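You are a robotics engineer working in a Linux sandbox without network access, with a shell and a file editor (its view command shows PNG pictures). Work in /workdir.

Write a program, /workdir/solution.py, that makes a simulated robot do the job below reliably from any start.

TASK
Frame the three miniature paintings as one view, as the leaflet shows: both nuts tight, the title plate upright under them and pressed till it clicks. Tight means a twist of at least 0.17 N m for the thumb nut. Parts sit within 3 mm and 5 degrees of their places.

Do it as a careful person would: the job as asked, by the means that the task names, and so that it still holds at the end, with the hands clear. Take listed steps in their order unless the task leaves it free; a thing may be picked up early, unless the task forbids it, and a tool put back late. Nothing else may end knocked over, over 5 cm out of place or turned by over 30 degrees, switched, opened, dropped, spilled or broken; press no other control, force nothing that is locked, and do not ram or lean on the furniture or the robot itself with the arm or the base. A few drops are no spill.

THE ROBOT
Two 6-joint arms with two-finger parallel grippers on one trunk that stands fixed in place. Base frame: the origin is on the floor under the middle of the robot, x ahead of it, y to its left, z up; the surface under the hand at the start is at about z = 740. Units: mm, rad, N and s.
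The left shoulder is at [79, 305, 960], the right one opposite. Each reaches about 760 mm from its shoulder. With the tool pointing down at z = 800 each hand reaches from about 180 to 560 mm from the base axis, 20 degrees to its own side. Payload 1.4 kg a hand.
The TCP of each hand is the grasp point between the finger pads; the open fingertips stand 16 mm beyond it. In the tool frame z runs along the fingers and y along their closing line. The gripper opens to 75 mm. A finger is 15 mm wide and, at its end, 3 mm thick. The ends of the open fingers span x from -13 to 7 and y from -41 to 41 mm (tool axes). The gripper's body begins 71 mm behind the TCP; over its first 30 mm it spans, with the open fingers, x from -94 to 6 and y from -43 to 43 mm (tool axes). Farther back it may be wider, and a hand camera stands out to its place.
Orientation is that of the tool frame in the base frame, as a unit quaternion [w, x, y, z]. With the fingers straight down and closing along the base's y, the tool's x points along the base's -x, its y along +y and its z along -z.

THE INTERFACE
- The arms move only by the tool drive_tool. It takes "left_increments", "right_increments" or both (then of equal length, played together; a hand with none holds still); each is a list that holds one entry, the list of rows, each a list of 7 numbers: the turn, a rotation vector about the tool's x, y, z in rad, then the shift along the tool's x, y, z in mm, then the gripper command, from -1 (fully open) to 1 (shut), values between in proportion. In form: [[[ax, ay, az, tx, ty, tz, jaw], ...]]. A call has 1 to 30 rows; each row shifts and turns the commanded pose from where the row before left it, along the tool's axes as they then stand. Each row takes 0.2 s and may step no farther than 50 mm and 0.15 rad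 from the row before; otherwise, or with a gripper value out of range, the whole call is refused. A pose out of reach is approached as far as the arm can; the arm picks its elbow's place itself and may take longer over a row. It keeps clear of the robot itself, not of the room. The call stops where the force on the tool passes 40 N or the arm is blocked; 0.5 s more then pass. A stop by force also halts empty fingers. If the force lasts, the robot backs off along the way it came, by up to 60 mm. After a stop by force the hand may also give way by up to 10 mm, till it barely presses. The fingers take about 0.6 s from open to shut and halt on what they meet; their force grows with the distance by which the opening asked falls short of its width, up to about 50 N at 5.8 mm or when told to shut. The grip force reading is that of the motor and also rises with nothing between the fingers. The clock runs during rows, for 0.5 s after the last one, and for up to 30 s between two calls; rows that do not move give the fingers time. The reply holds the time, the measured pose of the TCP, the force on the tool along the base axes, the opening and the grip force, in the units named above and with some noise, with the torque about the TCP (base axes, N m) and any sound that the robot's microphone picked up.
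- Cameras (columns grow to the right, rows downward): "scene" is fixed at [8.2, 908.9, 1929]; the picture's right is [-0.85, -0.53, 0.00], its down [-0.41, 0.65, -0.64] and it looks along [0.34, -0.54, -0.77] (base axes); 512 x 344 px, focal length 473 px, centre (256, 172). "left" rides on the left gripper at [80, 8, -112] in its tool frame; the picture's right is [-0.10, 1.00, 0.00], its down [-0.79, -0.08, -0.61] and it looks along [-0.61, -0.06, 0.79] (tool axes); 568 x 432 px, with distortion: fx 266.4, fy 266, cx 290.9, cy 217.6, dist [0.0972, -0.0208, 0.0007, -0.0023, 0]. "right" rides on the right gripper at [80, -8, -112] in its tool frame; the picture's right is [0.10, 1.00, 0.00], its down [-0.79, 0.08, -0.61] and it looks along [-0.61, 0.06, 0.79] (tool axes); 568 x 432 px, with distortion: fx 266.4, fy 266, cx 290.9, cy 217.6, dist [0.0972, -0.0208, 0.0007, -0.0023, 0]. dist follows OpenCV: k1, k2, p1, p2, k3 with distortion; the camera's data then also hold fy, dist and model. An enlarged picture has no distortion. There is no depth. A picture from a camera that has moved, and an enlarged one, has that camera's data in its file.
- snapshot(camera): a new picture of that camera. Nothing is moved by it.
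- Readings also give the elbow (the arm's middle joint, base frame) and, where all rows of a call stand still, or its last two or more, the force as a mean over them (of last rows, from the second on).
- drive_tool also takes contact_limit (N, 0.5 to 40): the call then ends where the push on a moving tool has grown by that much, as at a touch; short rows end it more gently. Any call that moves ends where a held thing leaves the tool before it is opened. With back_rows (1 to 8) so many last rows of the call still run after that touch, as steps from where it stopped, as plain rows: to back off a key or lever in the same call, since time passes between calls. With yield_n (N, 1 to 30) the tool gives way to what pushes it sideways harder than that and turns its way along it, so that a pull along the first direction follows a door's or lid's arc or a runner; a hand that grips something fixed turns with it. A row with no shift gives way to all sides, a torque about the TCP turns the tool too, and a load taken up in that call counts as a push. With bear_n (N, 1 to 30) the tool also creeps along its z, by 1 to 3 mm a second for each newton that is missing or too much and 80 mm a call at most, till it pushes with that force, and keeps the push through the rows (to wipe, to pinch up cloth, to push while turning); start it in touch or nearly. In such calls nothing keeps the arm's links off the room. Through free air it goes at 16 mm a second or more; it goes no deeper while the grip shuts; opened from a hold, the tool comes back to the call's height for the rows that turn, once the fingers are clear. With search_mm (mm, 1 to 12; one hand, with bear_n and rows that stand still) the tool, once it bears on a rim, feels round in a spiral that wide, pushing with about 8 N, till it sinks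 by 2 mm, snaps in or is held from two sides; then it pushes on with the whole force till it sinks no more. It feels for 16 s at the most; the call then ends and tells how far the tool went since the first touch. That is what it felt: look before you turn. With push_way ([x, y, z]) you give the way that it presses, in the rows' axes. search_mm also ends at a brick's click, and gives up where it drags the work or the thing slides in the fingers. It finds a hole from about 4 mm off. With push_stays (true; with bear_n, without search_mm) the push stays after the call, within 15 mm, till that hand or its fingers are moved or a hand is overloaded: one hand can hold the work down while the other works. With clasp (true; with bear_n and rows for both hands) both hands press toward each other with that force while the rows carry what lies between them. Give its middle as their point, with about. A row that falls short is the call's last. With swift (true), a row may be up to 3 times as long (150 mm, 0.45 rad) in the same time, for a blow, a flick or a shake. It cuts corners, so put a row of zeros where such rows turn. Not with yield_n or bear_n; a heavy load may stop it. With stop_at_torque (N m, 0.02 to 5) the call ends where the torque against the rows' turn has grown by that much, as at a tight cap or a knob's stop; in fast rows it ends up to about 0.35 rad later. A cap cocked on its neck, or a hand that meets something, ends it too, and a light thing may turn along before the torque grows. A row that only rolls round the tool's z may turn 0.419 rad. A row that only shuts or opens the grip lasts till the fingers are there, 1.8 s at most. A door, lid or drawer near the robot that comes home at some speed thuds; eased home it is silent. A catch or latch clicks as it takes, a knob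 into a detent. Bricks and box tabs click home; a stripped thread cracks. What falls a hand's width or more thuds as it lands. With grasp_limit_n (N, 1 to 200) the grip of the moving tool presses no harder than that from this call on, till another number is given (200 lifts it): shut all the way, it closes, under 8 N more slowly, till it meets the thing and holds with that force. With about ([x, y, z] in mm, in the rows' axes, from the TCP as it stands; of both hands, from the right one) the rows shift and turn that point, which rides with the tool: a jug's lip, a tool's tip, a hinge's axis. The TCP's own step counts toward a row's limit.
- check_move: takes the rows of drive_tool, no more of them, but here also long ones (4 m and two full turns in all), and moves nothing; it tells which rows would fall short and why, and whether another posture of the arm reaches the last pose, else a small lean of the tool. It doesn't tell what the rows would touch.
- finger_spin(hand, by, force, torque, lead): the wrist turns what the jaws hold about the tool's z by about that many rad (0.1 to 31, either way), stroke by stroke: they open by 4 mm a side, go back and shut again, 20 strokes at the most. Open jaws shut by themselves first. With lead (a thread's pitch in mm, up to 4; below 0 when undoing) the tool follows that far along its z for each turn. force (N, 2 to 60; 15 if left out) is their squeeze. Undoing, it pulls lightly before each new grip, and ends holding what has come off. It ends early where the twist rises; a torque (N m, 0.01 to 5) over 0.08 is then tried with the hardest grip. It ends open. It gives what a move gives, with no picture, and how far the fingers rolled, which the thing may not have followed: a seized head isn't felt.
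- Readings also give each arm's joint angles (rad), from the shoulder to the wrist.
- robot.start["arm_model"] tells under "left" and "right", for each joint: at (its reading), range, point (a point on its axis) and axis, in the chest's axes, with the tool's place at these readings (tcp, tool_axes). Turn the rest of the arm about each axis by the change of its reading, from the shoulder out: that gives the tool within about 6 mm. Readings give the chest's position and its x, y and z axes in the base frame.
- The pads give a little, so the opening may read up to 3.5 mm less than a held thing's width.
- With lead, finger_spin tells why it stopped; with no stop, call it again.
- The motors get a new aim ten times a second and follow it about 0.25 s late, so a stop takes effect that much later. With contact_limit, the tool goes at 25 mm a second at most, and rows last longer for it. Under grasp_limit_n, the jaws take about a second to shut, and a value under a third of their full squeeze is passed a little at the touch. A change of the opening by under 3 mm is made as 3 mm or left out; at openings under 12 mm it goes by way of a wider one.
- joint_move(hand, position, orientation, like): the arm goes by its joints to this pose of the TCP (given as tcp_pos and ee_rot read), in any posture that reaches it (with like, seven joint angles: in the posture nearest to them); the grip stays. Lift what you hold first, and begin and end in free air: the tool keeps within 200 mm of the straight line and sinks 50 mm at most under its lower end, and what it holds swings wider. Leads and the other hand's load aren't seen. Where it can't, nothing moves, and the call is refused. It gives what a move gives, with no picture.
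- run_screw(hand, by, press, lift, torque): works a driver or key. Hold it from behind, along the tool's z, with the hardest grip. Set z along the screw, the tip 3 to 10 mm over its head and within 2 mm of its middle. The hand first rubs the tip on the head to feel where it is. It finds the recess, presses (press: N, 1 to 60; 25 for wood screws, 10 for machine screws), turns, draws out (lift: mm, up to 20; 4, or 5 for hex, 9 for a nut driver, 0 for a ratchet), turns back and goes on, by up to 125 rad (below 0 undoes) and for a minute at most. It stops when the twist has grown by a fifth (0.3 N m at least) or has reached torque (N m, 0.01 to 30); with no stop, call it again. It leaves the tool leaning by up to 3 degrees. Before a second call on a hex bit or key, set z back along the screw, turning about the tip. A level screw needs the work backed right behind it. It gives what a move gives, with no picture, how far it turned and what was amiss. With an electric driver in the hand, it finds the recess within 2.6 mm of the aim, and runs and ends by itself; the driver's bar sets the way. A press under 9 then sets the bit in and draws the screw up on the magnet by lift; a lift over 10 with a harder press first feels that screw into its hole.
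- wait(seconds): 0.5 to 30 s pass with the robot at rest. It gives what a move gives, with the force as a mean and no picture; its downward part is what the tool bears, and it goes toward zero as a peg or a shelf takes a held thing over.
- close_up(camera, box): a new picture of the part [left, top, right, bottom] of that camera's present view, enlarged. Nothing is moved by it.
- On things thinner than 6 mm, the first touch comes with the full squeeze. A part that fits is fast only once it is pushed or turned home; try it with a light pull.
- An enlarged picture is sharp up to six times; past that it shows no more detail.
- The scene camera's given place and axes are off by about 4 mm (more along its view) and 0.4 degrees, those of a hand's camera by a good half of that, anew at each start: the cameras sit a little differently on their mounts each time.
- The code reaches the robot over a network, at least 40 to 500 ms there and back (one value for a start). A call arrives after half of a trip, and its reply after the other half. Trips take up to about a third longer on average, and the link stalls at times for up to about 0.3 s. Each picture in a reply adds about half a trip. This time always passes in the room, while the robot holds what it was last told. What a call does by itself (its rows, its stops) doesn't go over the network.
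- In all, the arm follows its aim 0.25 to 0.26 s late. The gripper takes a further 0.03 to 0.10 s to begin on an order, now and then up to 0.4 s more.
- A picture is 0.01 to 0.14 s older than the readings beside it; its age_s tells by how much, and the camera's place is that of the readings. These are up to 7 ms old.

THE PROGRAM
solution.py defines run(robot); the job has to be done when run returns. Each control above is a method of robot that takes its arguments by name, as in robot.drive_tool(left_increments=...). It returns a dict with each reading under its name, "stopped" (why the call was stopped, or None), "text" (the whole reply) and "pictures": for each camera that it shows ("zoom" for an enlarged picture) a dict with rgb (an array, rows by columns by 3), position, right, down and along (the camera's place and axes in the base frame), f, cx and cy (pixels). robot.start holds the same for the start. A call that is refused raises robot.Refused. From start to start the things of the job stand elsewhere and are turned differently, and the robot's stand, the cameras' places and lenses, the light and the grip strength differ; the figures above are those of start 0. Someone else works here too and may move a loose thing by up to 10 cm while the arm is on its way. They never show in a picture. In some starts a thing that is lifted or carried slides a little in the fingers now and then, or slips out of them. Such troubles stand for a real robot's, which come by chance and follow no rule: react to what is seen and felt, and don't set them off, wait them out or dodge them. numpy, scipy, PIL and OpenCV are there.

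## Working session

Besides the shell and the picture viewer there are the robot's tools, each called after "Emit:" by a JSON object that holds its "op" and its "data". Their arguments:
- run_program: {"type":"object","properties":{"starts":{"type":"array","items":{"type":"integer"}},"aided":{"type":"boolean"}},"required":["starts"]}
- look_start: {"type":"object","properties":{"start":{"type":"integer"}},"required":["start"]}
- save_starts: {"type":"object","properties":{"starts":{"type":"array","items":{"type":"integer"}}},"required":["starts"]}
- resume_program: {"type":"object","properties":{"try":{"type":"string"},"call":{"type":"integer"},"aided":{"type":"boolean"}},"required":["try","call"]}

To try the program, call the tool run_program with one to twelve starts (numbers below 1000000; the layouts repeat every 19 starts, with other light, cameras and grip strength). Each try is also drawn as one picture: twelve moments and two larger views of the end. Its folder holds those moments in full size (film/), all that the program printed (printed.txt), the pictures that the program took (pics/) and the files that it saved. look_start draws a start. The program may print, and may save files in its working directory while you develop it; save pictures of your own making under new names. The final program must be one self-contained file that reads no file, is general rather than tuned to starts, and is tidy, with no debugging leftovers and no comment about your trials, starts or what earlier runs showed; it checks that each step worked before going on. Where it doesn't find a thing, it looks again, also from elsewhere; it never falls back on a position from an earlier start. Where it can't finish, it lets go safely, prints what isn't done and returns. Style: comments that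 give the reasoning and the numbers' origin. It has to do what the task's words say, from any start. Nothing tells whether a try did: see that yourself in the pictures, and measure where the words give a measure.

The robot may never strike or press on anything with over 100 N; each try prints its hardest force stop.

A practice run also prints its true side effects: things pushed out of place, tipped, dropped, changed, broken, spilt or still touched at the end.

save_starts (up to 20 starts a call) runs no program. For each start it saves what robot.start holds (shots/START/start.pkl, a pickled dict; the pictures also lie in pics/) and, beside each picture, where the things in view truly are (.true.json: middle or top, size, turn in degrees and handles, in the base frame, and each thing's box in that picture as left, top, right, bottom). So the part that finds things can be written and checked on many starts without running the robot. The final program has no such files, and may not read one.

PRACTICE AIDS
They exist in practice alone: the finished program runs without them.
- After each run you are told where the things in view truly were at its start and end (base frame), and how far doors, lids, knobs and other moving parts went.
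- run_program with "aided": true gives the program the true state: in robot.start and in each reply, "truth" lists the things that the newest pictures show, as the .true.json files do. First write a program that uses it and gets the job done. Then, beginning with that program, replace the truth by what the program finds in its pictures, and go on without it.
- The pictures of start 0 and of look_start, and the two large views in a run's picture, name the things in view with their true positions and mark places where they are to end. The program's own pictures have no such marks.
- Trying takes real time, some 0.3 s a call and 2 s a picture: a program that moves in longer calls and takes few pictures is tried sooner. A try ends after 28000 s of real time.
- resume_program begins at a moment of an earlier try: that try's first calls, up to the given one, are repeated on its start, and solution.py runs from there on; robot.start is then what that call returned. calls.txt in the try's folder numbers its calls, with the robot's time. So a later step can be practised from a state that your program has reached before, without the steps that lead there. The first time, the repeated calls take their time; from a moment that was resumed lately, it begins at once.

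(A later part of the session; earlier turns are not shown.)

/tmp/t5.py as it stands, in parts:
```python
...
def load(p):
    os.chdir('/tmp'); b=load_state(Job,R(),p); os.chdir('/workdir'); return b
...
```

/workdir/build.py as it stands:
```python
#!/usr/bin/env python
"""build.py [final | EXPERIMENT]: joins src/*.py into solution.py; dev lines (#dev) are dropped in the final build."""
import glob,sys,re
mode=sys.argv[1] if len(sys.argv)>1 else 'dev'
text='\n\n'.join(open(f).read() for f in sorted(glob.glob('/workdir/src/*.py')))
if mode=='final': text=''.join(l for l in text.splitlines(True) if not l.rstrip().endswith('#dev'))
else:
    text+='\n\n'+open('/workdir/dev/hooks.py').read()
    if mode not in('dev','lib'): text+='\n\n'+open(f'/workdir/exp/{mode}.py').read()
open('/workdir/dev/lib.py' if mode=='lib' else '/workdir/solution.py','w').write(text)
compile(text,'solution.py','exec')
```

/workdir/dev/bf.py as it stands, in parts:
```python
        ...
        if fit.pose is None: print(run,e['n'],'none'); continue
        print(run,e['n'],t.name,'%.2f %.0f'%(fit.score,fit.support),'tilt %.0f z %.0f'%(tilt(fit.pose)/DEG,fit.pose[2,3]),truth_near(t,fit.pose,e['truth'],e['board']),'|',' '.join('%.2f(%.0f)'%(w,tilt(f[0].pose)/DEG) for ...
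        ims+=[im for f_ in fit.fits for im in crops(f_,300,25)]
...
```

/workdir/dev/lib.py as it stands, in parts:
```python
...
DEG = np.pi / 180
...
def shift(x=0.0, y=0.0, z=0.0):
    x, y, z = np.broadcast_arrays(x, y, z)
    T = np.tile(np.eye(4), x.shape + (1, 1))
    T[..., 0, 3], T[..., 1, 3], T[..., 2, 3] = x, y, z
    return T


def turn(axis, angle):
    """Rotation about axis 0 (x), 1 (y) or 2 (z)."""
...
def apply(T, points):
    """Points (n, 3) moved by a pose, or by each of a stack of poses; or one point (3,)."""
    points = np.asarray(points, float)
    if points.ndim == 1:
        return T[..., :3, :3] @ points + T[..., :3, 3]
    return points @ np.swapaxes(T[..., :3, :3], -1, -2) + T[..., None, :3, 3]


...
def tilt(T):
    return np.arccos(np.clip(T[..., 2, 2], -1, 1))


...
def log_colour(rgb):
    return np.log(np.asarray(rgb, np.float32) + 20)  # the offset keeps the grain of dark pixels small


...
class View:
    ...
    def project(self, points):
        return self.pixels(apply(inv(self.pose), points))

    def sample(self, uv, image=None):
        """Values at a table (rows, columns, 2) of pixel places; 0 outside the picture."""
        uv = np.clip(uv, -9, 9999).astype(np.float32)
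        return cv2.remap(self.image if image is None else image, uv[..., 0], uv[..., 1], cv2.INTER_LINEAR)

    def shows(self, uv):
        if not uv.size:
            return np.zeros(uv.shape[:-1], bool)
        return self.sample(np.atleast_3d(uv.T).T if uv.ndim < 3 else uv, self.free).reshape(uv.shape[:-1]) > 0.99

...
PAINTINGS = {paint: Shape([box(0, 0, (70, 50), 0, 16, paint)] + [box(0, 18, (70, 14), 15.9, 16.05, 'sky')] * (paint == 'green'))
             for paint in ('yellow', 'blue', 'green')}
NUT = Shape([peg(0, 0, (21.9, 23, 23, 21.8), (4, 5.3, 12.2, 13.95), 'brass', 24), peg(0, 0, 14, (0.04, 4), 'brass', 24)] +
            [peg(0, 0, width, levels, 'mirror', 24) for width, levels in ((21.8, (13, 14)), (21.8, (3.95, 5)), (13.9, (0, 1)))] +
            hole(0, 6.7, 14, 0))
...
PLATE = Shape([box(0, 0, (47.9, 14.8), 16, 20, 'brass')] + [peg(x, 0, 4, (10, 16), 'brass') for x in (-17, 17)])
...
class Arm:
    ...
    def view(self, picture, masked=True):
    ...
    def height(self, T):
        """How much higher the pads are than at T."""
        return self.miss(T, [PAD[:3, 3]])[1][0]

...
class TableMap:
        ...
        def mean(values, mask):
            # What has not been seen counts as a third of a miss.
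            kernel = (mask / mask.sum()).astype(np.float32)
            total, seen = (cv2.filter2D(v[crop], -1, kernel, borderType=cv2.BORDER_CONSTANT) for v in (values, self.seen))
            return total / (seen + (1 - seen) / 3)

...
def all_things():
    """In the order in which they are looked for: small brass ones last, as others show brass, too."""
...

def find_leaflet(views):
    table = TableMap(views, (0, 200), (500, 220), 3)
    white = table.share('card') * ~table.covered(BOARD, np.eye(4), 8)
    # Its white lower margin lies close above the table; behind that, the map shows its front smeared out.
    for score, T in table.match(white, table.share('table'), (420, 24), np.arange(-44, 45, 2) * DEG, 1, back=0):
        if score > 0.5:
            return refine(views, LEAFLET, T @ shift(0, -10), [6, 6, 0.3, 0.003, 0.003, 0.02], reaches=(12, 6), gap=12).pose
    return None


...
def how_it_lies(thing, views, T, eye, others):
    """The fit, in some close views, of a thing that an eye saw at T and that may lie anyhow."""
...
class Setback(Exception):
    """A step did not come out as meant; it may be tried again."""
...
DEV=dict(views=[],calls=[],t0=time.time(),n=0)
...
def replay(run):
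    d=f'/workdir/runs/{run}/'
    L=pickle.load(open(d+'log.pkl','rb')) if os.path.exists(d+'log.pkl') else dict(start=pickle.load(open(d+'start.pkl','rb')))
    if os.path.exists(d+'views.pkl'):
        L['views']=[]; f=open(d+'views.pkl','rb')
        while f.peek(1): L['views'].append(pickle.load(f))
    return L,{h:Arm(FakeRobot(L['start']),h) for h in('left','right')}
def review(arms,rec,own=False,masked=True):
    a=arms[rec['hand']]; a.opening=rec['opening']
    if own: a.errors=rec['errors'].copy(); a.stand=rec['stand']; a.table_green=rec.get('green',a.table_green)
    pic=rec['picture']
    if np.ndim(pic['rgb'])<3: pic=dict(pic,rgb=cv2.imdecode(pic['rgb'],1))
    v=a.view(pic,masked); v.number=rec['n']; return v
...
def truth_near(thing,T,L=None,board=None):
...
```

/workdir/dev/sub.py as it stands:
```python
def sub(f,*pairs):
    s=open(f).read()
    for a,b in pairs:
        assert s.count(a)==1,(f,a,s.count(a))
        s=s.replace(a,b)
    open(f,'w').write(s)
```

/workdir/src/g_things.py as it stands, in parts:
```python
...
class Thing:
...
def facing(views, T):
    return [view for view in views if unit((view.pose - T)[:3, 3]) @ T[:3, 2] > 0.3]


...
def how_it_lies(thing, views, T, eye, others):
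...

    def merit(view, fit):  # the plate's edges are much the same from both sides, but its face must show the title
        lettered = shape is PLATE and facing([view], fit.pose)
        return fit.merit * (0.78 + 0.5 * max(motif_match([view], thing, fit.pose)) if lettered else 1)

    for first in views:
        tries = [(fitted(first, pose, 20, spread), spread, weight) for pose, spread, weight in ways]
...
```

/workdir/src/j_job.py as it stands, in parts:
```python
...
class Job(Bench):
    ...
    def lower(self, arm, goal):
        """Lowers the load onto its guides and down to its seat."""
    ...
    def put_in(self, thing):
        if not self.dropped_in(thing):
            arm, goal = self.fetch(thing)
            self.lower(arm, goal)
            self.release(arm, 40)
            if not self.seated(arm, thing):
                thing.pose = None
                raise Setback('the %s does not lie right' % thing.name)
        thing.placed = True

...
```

```bash
cd /workdir; grep -n "LIE\|SETBACK\|DROP\|PLAN\|RESULT\|gripped\|held" runs/038_start108/log.txt | cut -c1-210 | head -70; ls runs/038_start108/fits | grep lie; ls runs/038_start108/state
```

```text
7:1699 #587 LIE right rail 0.77 [37.1 25.0 29.4 | -40.8 -0.4 -0.0] tilt 41 TRUE [-0.  0.  1.] yaw 0.0 tilt 40 0.77(1.00,41) 0.77(1.00,41) 0.77(1.00,41) 0.76(1.00,41) 0.75(1.00,41)
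10:1700 #587 PLAN right rail ('right', False, '10.1', '[-0.9 -7.8 20.1 | -139.2 0.6 0.0]', '[210.0 -165.0 0.6 | -3.0 0.0 -140.0]')
17:1738 #595 gripped right rail 21.8 [ 0.57 -1.    0.08]
18:1746 #597 held 0.22 33 2 [3.6 -14.8 19.2 | 3.3 -1.3 -1.6]
26:1823 #612 LIE right rail 0.90 [225.2 -176.4 0.3 | -0.3 -0.3 -137.9] tilt 0 TRUE [-0.  1. -0.] yaw -138.0 tilt 0 1.04(1.15,0) 1.03(1.15,0) 1.03(1.15,0) 1.03(1.15,0) 0.58(1.15,180)
30:1824 #612 PLAN right rail ('right', True, '0.2', '[-1.9 0.0 20.3 | 180.0 -5.0 -0.0]', '[140.0 0.0 14.8 | 0.0 0.0 -90.0]')
35:1840 #618 gripped right rail 21.5 [-0.2  -0.34 -0.43]
36:1846 #620 held 0.60 91 0 [-1.4 -0.1 -0.8 | 0.6 1.2 -0.2]
38:1857 #622 held 0.45 61 0 [-1.8 -0.2 -1.4 | 0.3 1.3 -0.4]
43:1870 #626 held 0.48 68 0 [-1.4 0.0 -0.7 | 0.6 1.0 -0.4]
48:1889 #630 held 0.49 66 0 [-1.7 -0.0 -0.9 | 0.5 1.0 -0.4]
57:1962 #639 held 0.49 55 0 [-1.9 -0.3 -0.7 | 0.2 1.0 -0.0]
64:1973 #643 RESULT right rail put ok
67:1974 #643 PLAN left nut ('right', True, '1.1', '[-0.1 -0.1 20.1 | 180.0 5.0 30.0]', '[-140.0 0.0 40.8 | 0.0 0.0 24.0]')
72:1991 #649 gripped left nut 22.9 [ 0.94 -0.66 -0.49]
73:1996 #651 held 0.63 92 0 [-1.0 -0.7 0.2 | -0.2 0.2 0.1]
76:2011 #653 DROP left nut 0 thing [-4.3 -155.9 57.0 | 2.7 -4.7 -37.5]
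77:2016 #655 RESULT left nut 0 ok
83:2062 #664 LIE left nut 0.67 [-6.1 -153.3 0.1 | 0.1 0.1 -3.1] tilt 0 TRUE [-1.  0. -0.] yaw -67.0 tilt 0 0.77(1.15,0) 0.76(1.15,0) 0.71(1.08,1) 0.71(1.08,1) 0.68(1.00,2)
85:2063 #664 PLAN left nut ('right', True, '1.1', '[-0.1 0.1 20.1 | 180.0 5.0 -45.0]', '[-140.0 0.0 40.8 | 0.0 0.0 99.0]')
90:2097 #670 gripped left nut 22.2 [-0.32 -1.17 -0.87]
91:2104 #672 held 0.78 107 0 [1.2 -1.4 1.4 | -1.1 -0.7 -0.1]
93:2119 #674 held 0.67 92 0 [1.7 -1.7 2.5 | -0.4 -0.3 -0.1]
99:2137 #679 held 0.65 89 0 [1.7 -1.6 2.3 | -0.3 -0.4 -0.0]
103:2147 #682 held 0.66 89 0 [1.7 -1.5 2.3 | -0.3 -0.4 -0.1]
107:2156 #685 held 0.66 89 0 [1.7 -1.6 2.4 | -0.3 -0.4 -0.0]
113:2176 #691 held 0.61 86 0 [1.7 -1.8 2.4 | -1.1 -1.0 -0.0]
118:2205 #697 RESULT left nut put ok
121:2205 #697 PLAN right nut ('right', True, '1.0', '[-1.8 -0.5 19.8 | 180.0 -5.0 15.0]', '[140.0 0.0 40.8 | 0.0 0.0 9.0]')
126:2221 #703 gripped right nut 22.6 [-0.08 -0.73 -0.08]
127:2227 #705 held 0.75 101 0 [0.2 -0.0 1.9 | 0.6 -1.7 -0.1]
130:2244 #707 DROP right nut 0 table [318.1 -197.5 54.0 | -0.9 3.2 -62.4]
131:2247 #709 RESULT right nut 0 ok
137:2273 #718 LIE right nut 0.57 [289.6 -177.8 14.1 | 179.9 -0.1 0.9] tilt 180 TRUE [ 2. -0. -0.] yaw 53.0 tilt 180 0.66(1.15,180) 0.65(1.15,180) 0.62(1.15,1) 0.62(1.15,0) 0.35(1.15,90)
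139:2275 #718 PLAN right nut ('right', False, '15.1', '[5.1 5.1 -0.7 | 0.0 40.2 -135.0]', '[300.0 -190.0 12.2 | 94.2 -44.9 72.0]')
143:2297 #723 gripped right nut 11.8 [-0.75 -0.47 -1.26]
144:2297 #723 SETBACK the fingers missed the right nut 
146:2304 #726 PLAN right nut ('right', False, '14.4', '[3.5 6.1 -1.2 | 0.0 -50.1 60.0]', '[300.0 -165.0 11.5 | 90.0 -30.0 50.0]')
153:2338 #735 LIE right nut 0.58 [291.0 -177.4 0.1 | -0.3 -0.7 1.8] tilt 1 TRUE [ 0.  0. -0.] yaw 62.0 tilt 180 0.66(1.15,1) 0.65(1.15,180) 0.65(1.15,179) 0.64(1.15,0) 0.37(1.15,89)
155:2338 #735 PLAN right nut ('right', True, '1.0', '[-0.9 1.6 19.8 | 180.0 -5.0 -60.0]', '[140.0 0.0 40.8 | 0.0 0.0 84.0]')
160:2352 #741 gripped right nut 22.9 [ 0.58  0.02 -1.46]
161:2356 #743 held 0.68 90 0 [0.5 -1.0 -0.6 | -2.3 -1.2 0.1]
163:2363 #745 held 0.62 81 0 [0.6 -1.1 -0.4 | -2.2 -1.3 -0.0]
167:2368 #748 held 0.59 77 0 [0.6 -1.1 -0.4 | -2.2 -1.3 -0.0]
172:2378 #752 held 0.59 78 0 [0.5 -0.9 -0.7 | -2.0 -1.2 0.0]
177:2388 #756 held 0.59 78 0 [0.6 -0.9 -0.7 | -2.0 -1.3 0.1]
184:2412 #763 held 0.59 81 0 [1.4 -2.1 2.6 | -1.8 -1.1 0.0]
189:2440 #769 RESULT right nut put ok
192:2440 #769 PLAN plate ('right', True, '0.2', '[10.7 0.0 31.9 | 180.0 -10.0 180.0]', '[0.0 -54.0 18.8 | 0.0 0.0 0.0]')
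197:2449 #775 gripped plate 14.1 [0.56 0.48 0.66]
198:2452 #777 held 0.67 46 0 [1.9 0.0 -2.8 | 0.0 1.6 0.1]
201:2468 #780 DROP plate 0 board [-52.4 -50.5 51.8 | 0.0 13.8 171.0]
202:2471 #782 RESULT plate 0 ok
212:2500 #793 LIE plate 0.57 [-49.7 -53.5 20.4 | 89.3 -0.3 179.8] tilt 89 TRUE [1. 0. 1.] yaw -180.0 tilt 90 0.62(1.08,90) 0.58(1.00,80) 0.57(1.08,90) 0.56(1.00,90) 0.53(1.00,88)
215:2500 #793 PLAN plate None
216:2500 #793 SETBACK the plate cannot be gripped where it lies 
224:2539 #804 LIE plate 0.54 [-49.5 -53.4 20.6 | 89.3 -0.1 179.9] tilt 89 TRUE [1. 0. 1.] yaw -180.0 tilt 90 0.59(1.08,90) 0.58(1.08,90) 0.56(1.00,90) 0.55(1.00,90) 0.53(1.00,72)
227:2539 #804 PLAN plate None
228:2539 #804 SETBACK the plate cannot be gripped where it lies 
236:2588 #815 LIE plate 0.56 [-49.6 -53.6 20.6 | 89.4 -0.2 -180.0] tilt 89 TRUE [1. 1. 1.] yaw -180.0 tilt 90 0.60(1.08,90) 0.57(1.08,90) 0.56(1.00,90) 0.55(1.00,90) 0.54(1.00,90)
239:2588 #815 PLAN plate None
240:2588 #815 SETBACK the plate cannot be gripped where it lies 
250:2638 #826 LIE plate 0.56 [-49.6 -53.3 21.2 | 90.4 0.0 179.7] tilt 90 TRUE [0. 0. 1.] yaw -180.0 tilt 90 0.60(1.08,90) 0.60(1.08,90) 0.55(1.00,90) 0.54(1.00,92) 0.54(1.00,90)
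253:2638 #826 PLAN plate None
254:2638 #826 SETBACK the plate cannot be gripped where it lies 
264:2689 #837 LIE plate 0.55 [-49.8 -53.3 21.2 | 90.0 0.3 179.5] tilt 90 TRUE [1. 0. 1.] yaw -180.0 tilt 90 0.60(1.08,90) 0.57(1.08,90) 0.56(1.00,90) 0.55(1.00,78) 0.53(1.00,89)
267:2689 #837 PLAN plate None
268:2689 #837 SETBACK the plate cannot be gripped where it lies 
276:2737 #848 LIE plate 0.57 [-49.6 -53.5 20.5 | 89.2 -0.2 180.0] tilt 89 TRUE [1. 0. 1.] yaw -180.0 tilt 90 0.62(1.08,90) 0.59(1.08,90) 0.57(1.00,90) 0.57(1.00,78) 0.56(1.00,90)
279:2737 #848 PLAN plate None
587_lie_right_rail.jpg
612_lie_right_rail.jpg
664_lie_left_nut.jpg
718_lie_right_nut.jpg
735_lie_right_nut.jpg
793_lie_plate.jpg
804_lie_plate.jpg
815_lie_plate.jpg
826_lie_plate.jpg
837_lie_plate.jpg
848_lie_plate.jpg
859_lie_plate.jpg
643_right_rail.pkl
655_left_nut.pkl
697_left_nut.pkl
709_right_nut.pkl
723_setback.pkl
769_right_nut.pkl
782_plate.pkl
793_setback.pkl
804_setback.pkl
815_setback.pkl
826_setback.pkl
837_setback.pkl
848_setback.pkl
859_plate.pkl
859_setback.pkl
863_end.pkl
```

```bash
cd /workdir; sed -n 131,190p runs/038_start108/log.txt | cut -c1-230; ./py - <<'EOF'
import cv2,numpy as np
d='/workdir/runs/038_start108/fits/'
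cv2.imwrite('/tmp/m.png',np.vstack([cv2.imread(d+f) for f in('718_lie_right_nut.jpg','735_lie_right_nut.jpg','793_lie_plate.jpg')]))
EOF
```

```text
2247 #709 RESULT right nut 0 ok
2247 #709 STATE right nut
2251 #712 route 1 18.7
2258 #714 likely 0.83 [291.3 -180.4 0.0 | 0.0 0.0 0.0]
2258 #714 route 1 18.6
2262 #716 route 1 21.3
2273 #718 LIE right nut 0.57 [289.6 -177.8 14.1 | 179.9 -0.1 0.9] tilt 180 TRUE [ 2. -0. -0.] yaw 53.0 tilt 180 0.66(1.15,180) 0.65(1.15,180) 0.62(1.15,1) 0.62(1.15,0) 0.35(1.15,90)
2273 #718 likely 0.15 [643.8 -317.9 0.0 | 0.0 0.0 0.0]
2275 #718 PLAN right nut ('right', False, '15.1', '[5.1 5.1 -0.7 | 0.0 40.2 -135.0]', '[300.0 -190.0 12.2 | 94.2 -44.9 72.0]')
2275 #718 route 6 9.2
2290 #720 look right nut 0.38 97 [1.0 0.7 -12.4 | 0.1 -0.1 4.3]
2292 #721 arrive [-0.72  0.82  0.49] 1.1
2297 #723 gripped right nut 11.8 [-0.75 -0.47 -1.26]
2297 #723 SETBACK the fingers missed the right nut 
2297 #723 STATE setback
2304 #726 PLAN right nut ('right', False, '14.4', '[3.5 6.1 -1.2 | 0.0 -50.1 60.0]', '[300.0 -165.0 11.5 | 90.0 -30.0 50.0]')
2304 #726 route 18 12.8
2316 #729 look right nut 0.15 42 [3.1 3.5 -0.7 | -0.1 0.1 -1.3]
2316 #729 route 3 0.5
2323 #731 likely 0.86 [288.1 -178.5 0.0 | 0.0 0.0 0.0]
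2323 #731 route 1 7.1
2328 #733 route 1 20.1
2338 #735 LIE right nut 0.58 [291.0 -177.4 0.1 | -0.3 -0.7 1.8] tilt 1 TRUE [ 0.  0. -0.] yaw 62.0 tilt 180 0.66(1.15,1) 0.65(1.15,180) 0.65(1.15,179) 0.64(1.15,0) 0.37(1.15,89)
2338 #735 labels [nan nan]
2338 #735 PLAN right nut ('right', True, '1.0', '[-0.9 1.6 19.8 | 180.0 -5.0 -60.0]', '[140.0 0.0 40.8 | 0.0 0.0 84.0]')
2338 #735 route 1 19.3
2345 #737 look right nut 0.56 121 [-0.1 0.2 -0.7 | 0.0 0.1 -0.7]
2347 #738 arrive [-0.26  1.57  2.63] 1.6
2349 #739 arrive [0.22 0.15 0.23] 0.3
2352 #741 gripped right nut 22.9 [ 0.58  0.02 -1.46]
2356 #743 held 0.68 90 0 [0.5 -1.0 -0.6 | -2.3 -1.2 0.1]
2356 #743 route 2 0.2
2363 #745 held 0.62 81 0 [0.6 -1.1 -0.4 | -2.2 -1.3 -0.0]
2364 #746 board 0.54 272 [0.4 0.5 -0.6 | 0.3 0.1 0.1] [271, 272]
2364 #746 to goal [1.4 -0.1 21.4 | 0.2 -0.3 -0.2]
2366 #747 arrive [-0.51 -0.45  1.13] 0.7
2368 #748 held 0.59 77 0 [0.6 -1.1 -0.4 | -2.2 -1.3 -0.0]
2369 #749 board 0.53 256 [0.8 0.2 -0.6 | 0.2 -0.0 0.2] [256, 252]
2369 #749 to goal [2.1 0.0 11.8 | 0.2 -0.4 -0.1]
2373 #750 arrive [-0.92  0.41  2.23] 1.0
2377 #751 arrive [ 0.18  0.25 -0.02] 0.3
2378 #752 held 0.59 78 0 [0.5 -0.9 -0.7 | -2.0 -1.2 0.0]
2381 #753 board 0.53 254 [0.5 0.4 -0.4 | 0.2 0.1 0.2] [254, 254]
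2381 #753 to goal [2.3 -1.2 9.4 | 0.3 -0.2 -0.1]
2384 #754 arrive [-1.34 -0.11 -0.59] 1.3
2386 #755 arrive [0.69 0.53 1.03] 0.9
2388 #756 held 0.59 78 0 [0.6 -0.9 -0.7 | -2.0 -1.3 0.1]
2389 #757 board 0.52 249 [0.7 0.4 -0.7 | 0.2 0.1 0.1] [248, 249]
2389 #757 to goal [2.5 -2.1 11.1 | 0.0 -0.2 -0.1]
2392 #758 arrive [ 0.54 -0.21  1.45] 0.6
2394 #759 level 0.8 [ 1.42 -0.84  3.01] [1.1 0.9 1.3]
2405 #760 swayed [ 0.31 -2.42 -6.81] [ 1.2 -0.1 -0.9]
2410 #762 felt -6.9 0 TRUE [ 1.  -1.   2.2] yaw 54.0 tilt 177
2412 #763 held 0.59 81 0 [1.4 -2.1 2.6 | -1.8 -1.1 0.0]
2415 #764 board 0.53 250 [0.4 0.3 -0.3 | 0.2 0.1 0.1] [249, 250]
2415 #764 to goal [1.6 -3.2 -3.6 | 0.7 0.4 -0.4]
2415 #764 heights -3.5 [-3.58] TRUE [ 1.  -1.   2.2] yaw 54.0 tilt 177
2435 #766 stroke 234 0.05 22.9 None [([480.0, -340.0, 782.0], -180.0, 178), ([480.0, -60.0, 787.0], 86.0, 0)]
2440 #769 RESULT right nut put ok
2440 #769 STATE right nut
```

View /tmp/m.png

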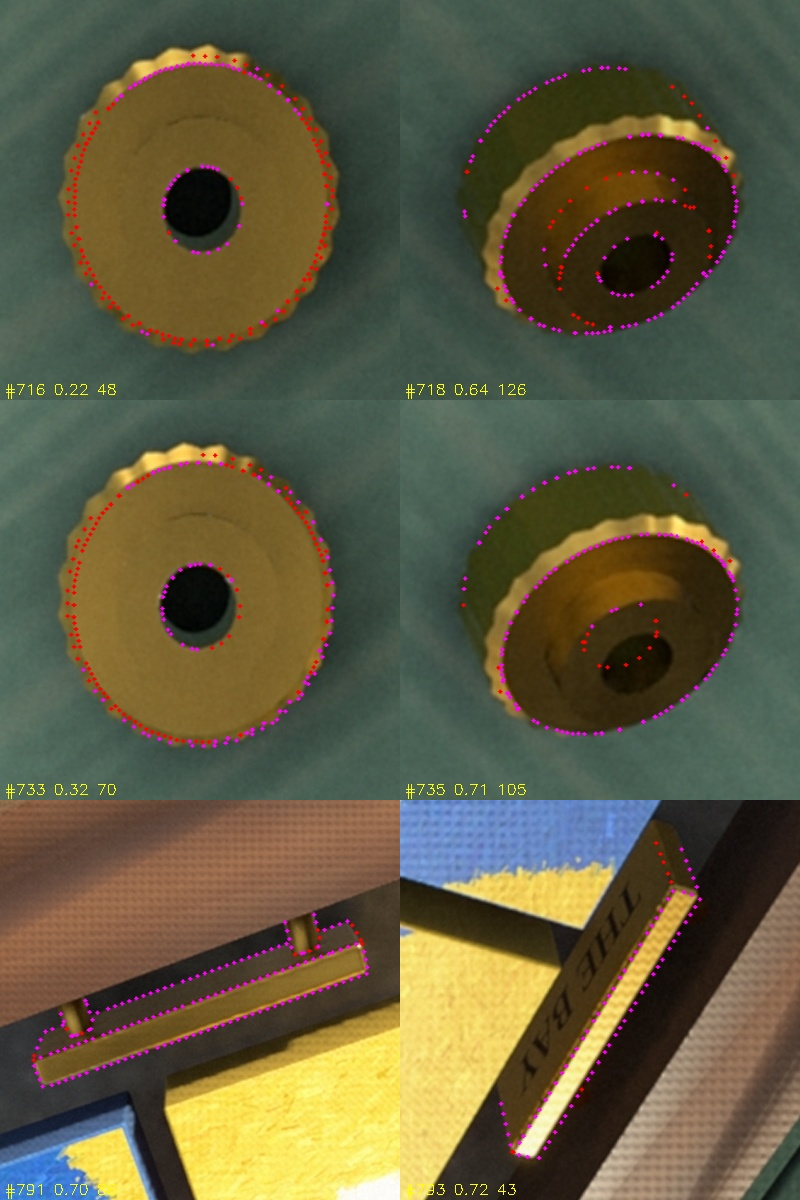

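```bash
cd /workdir; cat dev/bs.py | head -60; ls runs/*/exams.pkl | wc -l; for f in runs/03[2-8]*/log.txt; do awk '/=====/{n=$4" "$5} /felt/{ if(n ~ /nut/) print $4,$5, $(NF)}' $f; done | sort -n | awk '{printf "%s(%s,%s) ",$1,$2,$3}'; echo; sed -n '/^class View/,/^class Outline/p' src/c_vision.py | head -90; grep -n "def log_colour" -A6 src/*.py; grep -n "merit" src/c_vision.py
```

```text
"""offline survey benchmark: bs.py RUN ..."""
import sys,lib
from lib import *
from multiprocessing import Pool
LAY=pickle.load(open('/workdir/dev/layouts.pkl','rb'))
BP={s:[t['centre'][:2] for t in LAY[s] if t['name']=='backing board'] for s in LAY}; BP[9]=[(530,-100)]; BP[0]=[(580,0)]; BP[12]=[(530,-150)]; BP[14]=[(530,0)]
def truth(run):
    s=int(run.split('start')[1])%19; W=turn(2,np.pi/2)@shift(-BP[s][0][0],-BP[s][0][1],-740)
    return [(t['name'],W@shift(*t['centre'][:2],740)@turn(2,t['yaw']*DEG)) for t in LAY[s]]
KEY={'plain':'long','marked':'long','yellow':'paint','blue':'paint','green':'paint','plate':'title','left rail':'short','right rail':'short','nut':'nut'}
def err(run,t):
    if t.pose is None: return np.inf,0
    key=next(v for k,v in KEY.items() if k in t.name)
    return min((length((T-t.pose)[:2,3]),abs(wrap(2*(heading(T)-heading(t.pose))))/2/DEG*(key!='nut')) for n,T in truth(run) if key in n)
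class Off(Job):
    def __init__(s,run):
        s.L,_=replay(run); Job.__init__(s,FakeRobot(s.L['start'])); s.todo={}; s.log=[]
        for a in s.arms:
            R=[r for r in s.L['views'] if r['hand']==a.name and r['n']>0]
            plain=[r for r in R if r['picture']['f']<270]; zoom=[r for r in R if r['picture']['f']>270 and r['n']<60]
            second=[r for r in plain[6:12] if r['n']<75 and r['opening']>70]
            s.todo[a]=dict(first=plain[:6],fingers=zoom[0],board=[r for r in zoom[1:4] if r['picture']['f']<430],second=second if len(second)==6 else [])
            a.close_up=lambda *_,a=a,**k: s.get(a,s.todo[a]['fingers'],False)
    def get(s,a,r,masked=True): return review({a.name:a},r,masked=masked)
    def sweep(s,a,st): return [s.get(a,r) for r in s.todo[a]['first' if st is SURVEY else 'second']]
    def board_views(s,a): return (s.get(a,r) for r in s.todo[a]['board'])
    def park(s,a): pass
    def find_parts(s,views): s.views=views; return Job.find_parts(s,views)
def one(run,verbose=False):
    b=Off(run); log=[]; lib.say=lambda *a: log.append(a); t0=time.time()
    try: b.survey()
    except Setback as e: return b,'%s FAILED %s'%(run,e)+''.join('\n   '+' '.join(map(str,l)) for l in log if verbose or l[0]=='board')
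    sc={l[1]:l[2] for l in log if l[0]=='find'}; E=[err(run,t) for t in b.things.values()]
    out='%s %2.0fs n%d sight %s '%(run[:3]+run[9:],time.time()-t0,len(b.views),' '.join('%d(%.1f)'%(len(a.sightings),np.median(a.misfit)) for a in b.arms))
    out+=' '.join('%s%s/%s'%(n[0]+n.split()[-1][0],sc[n][1:],'%.0f'%e[0] if e[0]<8 and e[1]<8 else 'XX' if np.isfinite(e[0]) else '--') for n,e in zip(b.things,E))
    return b,out+''.join('\n   '+' '.join(map(str,l)) for l in log if verbose)
def text(run): return one(run,'-v' in sys.argv)[1]
if __name__=='__main__':
    import glob; cv2.setNumThreads(1)
    runs=sorted(os.path.basename(d) for p in sys.argv[1:] if p[0]!='-' for d in glob.glob('runs/'+p))
    with Pool(2) as p:
        for t in p.imap(text,runs): print(t,flush=True)
34
-6.9(0,177) -3.4(0,0) -2.8(2,0) -2.3(0,0) -2.1(0,0) -2.0(0,0) -2.0(3,0) -1.9(5,0) -1.8(1,0) -1.6(0,0) -1.6(0,0) -1.6(2,0) -1.5(0,0) -1.5(0,0) -1.4(0,0) -1.4(0,0) -1.3(0,0) -1.3(0,0) -1.2(0,0) -1.2(5,0) -1.1(0,0) -1.0(0,0) -1.0(2,0) -1.0(5,0) -0.9(0,0) -0.9(0,0) -0.9(0,0) -0.7(1,0) -0.6(0,0) -0.6(2,0) -0.3(0,0) -0.3(2,0) -0.3(5,0) -0.2(5,0) -0.0(0,0) 0.1(0,0) 0.1(0,0) 0.1(2,0) 0.2(0,0) 0.2(5,0) 0.5(2,0) 0.5(8,0) 0.7(0,0) 0.7(0,0) 0.9(0,0) 1.0(0,0) 1.7(3,0) 2.8(1,2) 3.3(0,4) 3.5(1,3) 4.3(0,1) 4.8(0,1) 4.9(2,1) 5.1(0,1) 5.1(0,1) 5.2(1,1) 5.3(0,1) 5.3(1,0) 5.4(1,0) 5.4(4,2) 5.6(4,0) 5.7(4,0) 5.8(1,1) 5.8(3,1) 5.8(3,2) 6.0(2,1) 6.1(0,0) 6.2(0,0) 6.2(0,1) 6.2(3,1) 6.3(2,1) 6.6(1,1) 6.9(1,1) 7.1(0,1) 7.1(1,0) 7.2(0,1) 7.4(0,1) 7.4(1,1) 7.4(1,2) 7.4(2,1) 7.4(2,1) 7.4(3,1) 7.4(3,1) 7.5(0,2) 7.5(1,0) 7.5(4,1) 7.6(1,1) 7.6(1,1) 7.7(0,1) 7.8(0,1) 7.8(1,0) 7.8(3,0) 7.9(0,1) 7.9(2,1) 8.2(2,0) 8.2(4,1) 8.2(6,0) 8.2(7,1) 8.5(1,2) 8.6(2,2) 8.6(3,1) 8.7(0,1) 8.7(0,2) 8.8(5,2) 8.9(4,0) 9.0(4,1) 9.1(0,2) 9.1(1,2) 9.2(2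,2) 
class View:
    """A picture, the pose of its camera, and a mask of what the gripper hides."""

    def __init__(self, picture, arm=None):
        self.picture, self.arm = picture, arm
        rgb = np.asarray(picture['rgb'])
        self.height, self.width = rgb.shape[:2]
        self.f = picture['f']
        self.image = cv2.GaussianBlur(rgb.astype(np.float32), (0, 0), 0.7)
        self.free = np.ones(rgb.shape[:2], np.float32)
        # In the sun, colours burn out channel by channel, at a level that differs between pictures.
        self.white = np.maximum(np.percentile(self.image[::3, ::3], 99.7, axis=(0, 1)), 205) - 10
        self.burnt = cv2.dilate((self.image > self.white).any(-1).astype(np.float32), np.ones((5, 5)))
        u, _, v = np.linalg.svd(np.array([picture[k] for k in ('right', 'down', 'along')], float).T)
        self.pose = shift(*picture['position'])
        self.pose[:3, :3] = u @ v

    def pixels(self, points):
        """Where points given in the camera's frame lie in the picture."""
        p, z = self.picture, np.maximum(points[..., 2], 1.0)
        x, y = points[..., 0] / z, points[..., 1] / z
        if p.get('dist') is not None:
            k1, k2, p1, p2, k3 = p['dist']
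            r = np.minimum(x * x + y * y, 2.5)  # the lens model folds back beyond the picture's corners
            g = 1 + r * (k1 + r * (k2 + r * k3))
            x, y = x * g + 2 * p1 * x * y + p2 * (r + 2 * x * x), y * g + p1 * (r + 2 * y * y) + 2 * p2 * x * y
        return np.stack([p['cx'] + p['f'] * x, p['cy'] + p.get('fy', p['f']) * y], -1) - 0.5

    def project(self, points):
        return self.pixels(apply(inv(self.pose), points))

    def sample(self, uv, image=None):
        """Values at a table (rows, columns, 2) of pixel places; 0 outside the picture."""
        uv = np.clip(uv, -9, 9999).astype(np.float32)
        return cv2.remap(self.image if image is None else image, uv[..., 0], uv[..., 1], cv2.INTER_LINEAR)

    def shows(self, uv):
        if not uv.size:
            return np.zeros(uv.shape[:-1], bool)
        return self.sample(np.atleast_3d(uv.T).T if uv.ndim < 3 else uv, self.free).reshape(uv.shape[:-1]) > 0.99

    def hide(self, hulls, margin):
        """Masks convex hulls given in the camera's frame, with a margin in pixels."""
        mask = np.zeros(self.free.shape, np.uint8)
        for points in hulls:
            points = (points[:, None] + points).reshape(-1, 3) / 2  # midpoints follow the lens's bend
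            uv = np.clip(self.pixels(points[points[:, 2] > 15]), -9000, 9000)
            if len(uv):
                cv2.fillConvexPoly(mask, cv2.convexHull(uv.astype(np.int32)), 1)
        self.free[cv2.distanceTransform(1 - mask, cv2.DIST_L2, 3) <= margin] = 0


class Outline:
src/c_vision.py:14:def log_colour(rgb):
src/c_vision.py-15-    return np.log(np.asarray(rgb, np.float32) + 20)  # the offset keeps the grain of dark pixels small
src/c_vision.py-16-
src/c_vision.py-17-
src/c_vision.py-18-def shear(rgb):
src/c_vision.py-19-    """Log-chroma (u, v). v runs from blue to yellow; u from green to red, sheared so that sun and shade share it."""
src/c_vision.py-20-    return log_colour(rgb) @ (CHROMA @ [[1, 0], [-0.3, 1]]).astype(np.float32)
250:    def merit(self):
```

```bash
cd /workdir; ls dev; cat > /tmp/e3.py <<'EOF'
import sys; sys.path.insert(0,'/workdir/dev')
from sub import sub
sub('/workdir/src/g_things.py',
('''def find_leaflet(views):''','''def bore_match(view, T):
    """Above 0 if a nut's bore shows where T has it, below 0 if it shows where it would with the collar at the other end.
    The outline is much the same both ways, but seen aslant the dark mouth of the bore is 3 mm apart."""
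    rings = apply(turn(2, np.arange(16) * np.pi / 8), [(2.2, 0, 0), (4.8, 0, 0)])
    contrast = []
    for mouth in (14, 18) if T[2, 2] > 0 else (0, 4):
        uv = view.project(apply(T @ shift(z=mouth), rings))
        if not (view.shows(uv).all() and abs(T[2, 2]) > 0.7):
            return 0
        contrast.append(np.diff(log_colour(view.sample(uv))[..., :2].mean((0, 2)))[0])
    return contrast[0] - contrast[1]


def find_leaflet(views):'''))
EOF
./py /tmp/e3.py; ./build.py lib
cat > dev/bn.py <<'EOF'
"""nut exams: bn.py [KEY]"""
import sys,lib,glob
from lib import *
from multiprocessing import Pool
KEY=(sys.argv[1:] or ['nut'])[0]
def exams(run):
    f=open(f'runs/{run}/exams.pkl','rb'); out=[]
    while f.peek(1): out.append(pickle.load(f))
    return [e for e in out if KEY in e['thing']]
def shape(n): return PAINTINGS[n[1:]] if n[1:] in PAINTINGS else getattr(lib,n)
def one(run):
    E=exams(run); out=[]
    if not E: return ''
    L,arms=replay(run); R={r['n']:r for r in L['views']}
    for e in E:
        t=all_things()[e['thing']]; t.shape=shape(e['shape']); views=[review(arms,R[n],own=True) for n in e['views']]
        DEV['tries']=[]; fit=how_it_lies(t,views,e['T'],e['eye'],[(shape(n),M) for n,M in e['others']])
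        if fit.pose is None: continue
        out.append('%s #%d %.2f tilt %3.0f %s bore %s  | %s'%(run,e['n'],fit.score,tilt(fit.pose)/DEG,truth_near(t,fit.pose,e['truth'],e['board']),np.array([bore_match(v,f.pose) for v,f in zip(views,fit.fits)]),' '.join('%.2f(%.0f)'%(w,tilt(f[0].pose)/DEG) for w,k,f in sorted(DEV['tries'],key=lambda v:-v[0])[:4])))
    return '\n'.join(out)
if __name__=='__main__':
    cv2.setNumThreads(1)
    with Pool(2) as p:
        for t in p.imap(one,sorted(d.split('/')[1] for d in glob.glob('runs/*/exams.pkl'))):
            if t: print(t,flush=True)
EOF
export OMP_NUM_THREADS=1 OPENBLAS_NUM_THREADS=1; nproc; timeout 560 ./py dev/bn.py 2>&1 | cut -c1-170
```

```text
__pycache__
base.py
bc.py
bd.py
bf.py
bm.py
br.py
bs.py
c1.py
c3.py
cal011.pkl
cal012.pkl
data.py
found.pkl
geom.py
geom2.py
hooks.py
layouts.pkl
lg.sh
lib.py
lib_old.py
lint.py
p1.py
p2.py
p3.py
q1.py
resume.txt
s1.py
st.py
sub.py
todo.txt
util.py
v1.py
vis.py
vw.py
1
034_start100 #55 0.73 tilt   0 TRUE [ 0.  1. -0.] yaw 165.0 tilt 0 bore [1.23 0.95]  | 0.84(0) 0.83(0) 0.46(179) 0.43(179)
034_start100 #77 0.66 tilt 180 TRUE [-1.  2. -0.] yaw 133.0 tilt 180 bore [-0.06  1.87]  | 0.76(180) 0.75(180) 0.62(0) 0.62(0)
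034_start100 #81 0.28 tilt  45 TRUE [-245. -128.  -15.] yaw 133.0 tilt 180 bore [-0.22 -0.01]  | 0.31(44) 0.28(120) 0.27(121) 0.27(91)
034_start100 #85 0.35 tilt  71 TRUE [-136.  -82.   -4.] yaw 133.0 tilt 180 bore [0 0]  | 0.35(73) 0.32(69) 0.29(92) 0.28(73)
034_start100 #108 0.68 tilt   0 TRUE [ 2.  0. -0.] yaw -128.0 tilt 0 bore [0.12 1.14]  | 0.79(0) 0.77(1) 0.52(180) 0.44(179)
034_start100 #113 0.28 tilt 105 TRUE [-201. -142.  -21.] yaw -128.0 tilt 0 bore [0 0]  | 0.28(102) 0.28(76) 0.27(73) 0.27(72)
034_start100 #117 0.23 tilt  92 TRUE [-161. -129.   -0.] yaw -128.0 tilt 0 bore [0 0]  | 0.25(92) 0.24(93) 0.23(89) 0.22(90)
034_start100 #143 0.78 tilt   0 TRUE [ 1.  1. -0.] yaw -115.0 tilt 0 bore [0.41 1.33]  | 0.89(0) 0.89(1) 0.52(179) 0.52(44)
035_start40 #344 0.74 tilt   1 TRUE [ 2. -0. -0.] yaw -66.0 tilt 0 bore [0.33 0.52]  | 0.85(1) 0.84(0) 0.81(0) 0.80(1)
036_start62 #344 0.74 tilt   1 TRUE [ 1.  2. -0.] yaw -155.0 tilt 0 bore [1.22 1.  ]  | 0.85(1) 0.84(0) 0.52(180) 0.51(180)
036_start62 #356 0.77 tilt   1 TRUE [ 1.  2. -0.] yaw 179.0 tilt 0 bore [1.25 0.89]  | 0.89(1) 0.87(0) 0.55(180) 0.54(180)
036_start62 #369 0.73 tilt   0 TRUE [ 1. -0. -0.] yaw 179.0 tilt 0 bore [0.93 0.7 ]  | 0.84(0) 0.84(1) 0.48(180) 0.48(179)
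036_start76 #556 0.46 tilt  90 TRUE [-1. -1. -1.] yaw 90.0 tilt 90 bore [0 0]  | 0.50(90) 0.48(90) 0.44(90) 0.43(90)
036_start76 #562 0.29 tilt  93 TRUE [ 22.  76. -32.] yaw 90.0 tilt 90 bore [0 0]  | 0.29(93) 0.28(89) 0.23(95) 0.23(46)
036_start76 #571 0.51 tilt  90 TRUE [-1. -1. -1.] yaw 90.0 tilt 90 bore [0 0]  | 0.55(90) 0.53(90) 0.53(90) 0.52(90)
036_start76 #580 0.44 tilt  90 TRUE [-0.  0. -1.] yaw 90.0 tilt 90 bore [0 0]  | 0.48(91) 0.47(91) 0.46(91) 0.45(91)
036_start76 #604 0.48 tilt   0 TRUE [-1. -1. -0.] yaw -102.0 tilt 0 bore [-0.07  0.99]  | 0.56(0) 0.54(1) 0.44(180) 0.42(180)
036_start76 #620 0.56 tilt   1 TRUE [ 1. -1. -0.] yaw -98.0 tilt 0 bore [0.4  0.89]  | 0.64(1) 0.54(0) 0.43(180) 0.42(180)
037_start105 #195 0.74 tilt   0 TRUE [-0.  2. -0.] yaw 0.0 tilt 0 bore [0.21 1.22]  | 0.85(0) 0.81(0) 0.46(180) 0.45(44)
037_start105 #223 0.73 tilt   0 TRUE [ 0. -1. -0.] yaw -18.0 tilt 0 bore [0.23 0.67]  | 0.84(0) 0.83(0) 0.50(44) 0.49(44)
037_start105 #244 0.71 tilt   0 TRUE [-0.  0. -0.] yaw -179.0 tilt 0 bore [0.05 1.77]  | 0.81(0) 0.81(0) 0.56(180) 0.49(180)
037_start105 #270 0.80 tilt   0 TRUE [ 0.  0. -0.] yaw 160.0 tilt 0 bore [0.24 1.22]  | 0.92(0) 0.91(0) 0.53(179) 0.46(44)
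037_start106 #79 0.54 tilt   0 TRUE [ 0. -2. -0.] yaw 152.0 tilt 0 bore [0.11 0.88]  | 0.62(0) 0.61(0) 0.42(44) 0.39(180)
037_start106 #102 0.54 tilt   0 TRUE [ 1.  0. -0.] yaw 153.0 tilt 0 bore [0.18 1.36]  | 0.62(0) 0.61(0) 0.32(180) 0.30(180)
037_start106 #123 0.61 tilt  92 TRUE [-0.  0.  1.] yaw -156.0 tilt 90 bore [0 0]  | 0.66(90) 0.65(90) 0.65(90) 0.64(89)
037_start106 #143 0.52 tilt   1 TRUE [-1. -2. -0.] yaw -80.0 tilt 0 bore [0.1  1.64]  | 0.59(0) 0.59(0) 0.48(180) 0.46(180)
037_start106 #168 0.52 tilt   0 TRUE [ 1. -1. -0.] yaw -80.0 tilt 0 bore [0.18 1.29]  | 0.60(0) 0.60(0) 0.29(180) 0.27(180)
037_start107 #349 0.75 tilt 180 TRUE [-1. -0. -0.] yaw -86.0 tilt 180 bore [0.07 1.21]  | 0.86(180) 0.85(180) 0.62(0) 0.60(0)
037_start107 #374 0.69 tilt  90 TRUE [-1. -0.  0.] yaw 165.0 tilt 90 bore [0 0]  | 0.80(90) 0.80(90) 0.80(90) 0.79(90)
037_start107 #394 0.64 tilt   0 TRUE [-0.  0. -0.] yaw -156.0 tilt 0 bore [0.07 1.6 ]  | 0.74(0) 0.73(0) 0.37(179) 0.32(44)
037_start109 #506 0.66 tilt   1 TRUE [-0.  1. -6.] yaw -164.0 tilt 0 bore [0.32 1.65]  | 0.71(1) 0.71(1) 0.67(2) 0.67(2)
037_start109 #534 0.65 tilt   0 TRUE [-0.  1. -3.] yaw -168.0 tilt 0 bore [0.33 1.76]  | 0.71(1) 0.70(1) 0.67(1) 0.67(1)
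037_start110 #548 0.83 tilt  90 TRUE [-1. -1.  0.] yaw 134.0 tilt 90 bore [0 0]  | 0.96(90) 0.96(90) 0.95(90) 0.95(90)
037_start110 #568 0.67 tilt   0 TRUE [-1. -0. -0.] yaw 124.0 tilt 0 bore [0.09 0.63]  | 0.78(0) 0.76(0) 0.45(44) 0.45(44)
038_start108 #664 0.67 tilt   0 TRUE [-1.  0. -0.] yaw -67.0 tilt 0 bore [-0.05  0.01]  | 0.77(0) 0.76(0) 0.71(1) 0.71(1)
038_start108 #718 0.57 tilt 180 TRUE [ 2. -0. -0.] yaw 53.0 tilt 180 bore [-0.19  0.42]  | 0.66(180) 0.65(180) 0.62(1) 0.62(0)
038_start108 #735 0.58 tilt   1 TRUE [ 0.  0. -0.] yaw 62.0 tilt 180 bore [ 0.1  -0.36]  | 0.66(1) 0.65(180) 0.65(179) 0.64(0)
```

```bash
cd /workdir; grep -n "def bore_match" src/*.py; cat > /tmp/e4.py <<'EOF'
import sys; sys.path.insert(0,'/workdir/dev')
from sub import sub
sub('/workdir/src/g_things.py',
('''    def merit(view, fit):  # the plate's edges are much the same from both sides, but its face must show the title
        lettered = shape is PLATE and facing([view], fit.pose)
''','''    def merit(view, fit):
        if shape is NUT:
            return fit.merit * (1 + 0.3 * np.tanh(bore_match(view, fit.pose)))
        lettered = shape is PLATE and facing([view], fit.pose)  # its edges are much the same from both sides
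'''))
sub('/workdir/src/j_job.py',
('''        self.lower(arm, goal)
        span = min(''','''        self.lower(arm, goal)
        if arm.height(goal @ arm.load[1]) < -5:  # its thread would have stopped it within 3 mm of that pose
            raise Setback('the %s slid past its thread, so it is upside down' % nut.name)
        span = min('''))
EOF
grep -n "def sink" -A26 src/j_job.py | cut -c1-150; for f in runs/03[2-8]*/log.txt; do awk '/=====/{n=$4" "$5} /felt/{f=$4} /heights/{ if(n ~ /nut/) print f"/"$4}' $f; done | sort -n | tr '\n' ' '
```

```text
src/g_things.py:136:def bore_match(view, T):
280:    def sink(arm, seat):
281-        """Lets the load down in steps, feeling for the way where it sticks. Returns the height that is left."""
282-        entry = arm.load[0].grip.entry
283-        reached = entry + 3
284-        while reached > 2.5:
285-            before, level = reached, max(reached - 9, 0)
286-            arm.glide(shift(z=level) @ seat, speed=3)
287-            reached = arm.height(seat)
288-            say('level %.1f' % level, apply(arm.pose, PAD[:3, 3]) - apply(seat, PAD[:3, 3]), force(arm))  #dev
289-            if reached > level + 2:  # once on its guides it cannot stray, so it is swayed harder
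290-                arm.push(shift(z=reached - 1) @ seat, 2.5, sway=4 if reached > entry - 4 else 8)
291-                reached = arm.height(seat)
292-                say('swayed', apply(arm.pose, PAD[:3, 3]) - apply(seat, PAD[:3, 3]), force(arm))  #dev
293-            if reached > before - 3:
294-                return reached
295-        arm.push(seat, 3)
296-        return arm.height(seat)
297-
298-    def lower(self, arm, goal):
299-        """Lowers the load onto its guides and down to its seat."""
300-        thing = arm.load[0]
301-        entry, each = thing.grip.entry, 3 if thing.grip in SMALL else 1
302-        # A long rail that is held tipped binds on its dowels; it slides home once it is let go.
303-        enough = entry - 7 if thing.grip is LONG_GRIP and tilt(goal) > 5 * DEG else min(entry / 2, 5)
304-        stale = True
305-        for attempt in range(4 * each):
306-            if stale or attempt % each == 0:
-6.9/-3.5 -3.4/-1.0 -2.8/-0.7 -2.3/-0.5 -2.1/-0.4 -2.0/-0.3 -2.0/0.0 -1.9/0.0 -1.8/0.9 -1.6/-0.3 -1.6/-0.4 -1.6/-0.7 -1.5/-0.1 -1.5/0.3 -1.4/-0.7 -1.4/-2.2 -1.3/0.2 -1.3/0.3 -1.2/-0.6 -1.2/0.6 -1.1/0.8 -1.0/-0.1 -1.0/0.6 -1.0/2.2 -0.9/-0.9 -0.9/0.1 -0.9/1.0 -0.7/0.2 -0.6/-0.1 -0.6/-0.6 -0.3/0.2 -0.3/1.2 -0.3/1.2 -0.2/0.5 -0.0/0.9 0.1/0.7 0.1/2.3 0.1/2.4 0.2/0.4 0.2/0.9 0.5/0.5 0.5/2.1 0.7/1.4 0.7/2.1 0.9/2.2 1.0/0.9 1.7/1.2 2.8/1.4 3.3/8.5 3.5/8.9 4.3/6.1 4.8/7.3 4.9/7.0 5.1/6.6 5.1/8.4 5.2/10.4 5.3/6.0 5.3/6.2 5.4/6.8 
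```

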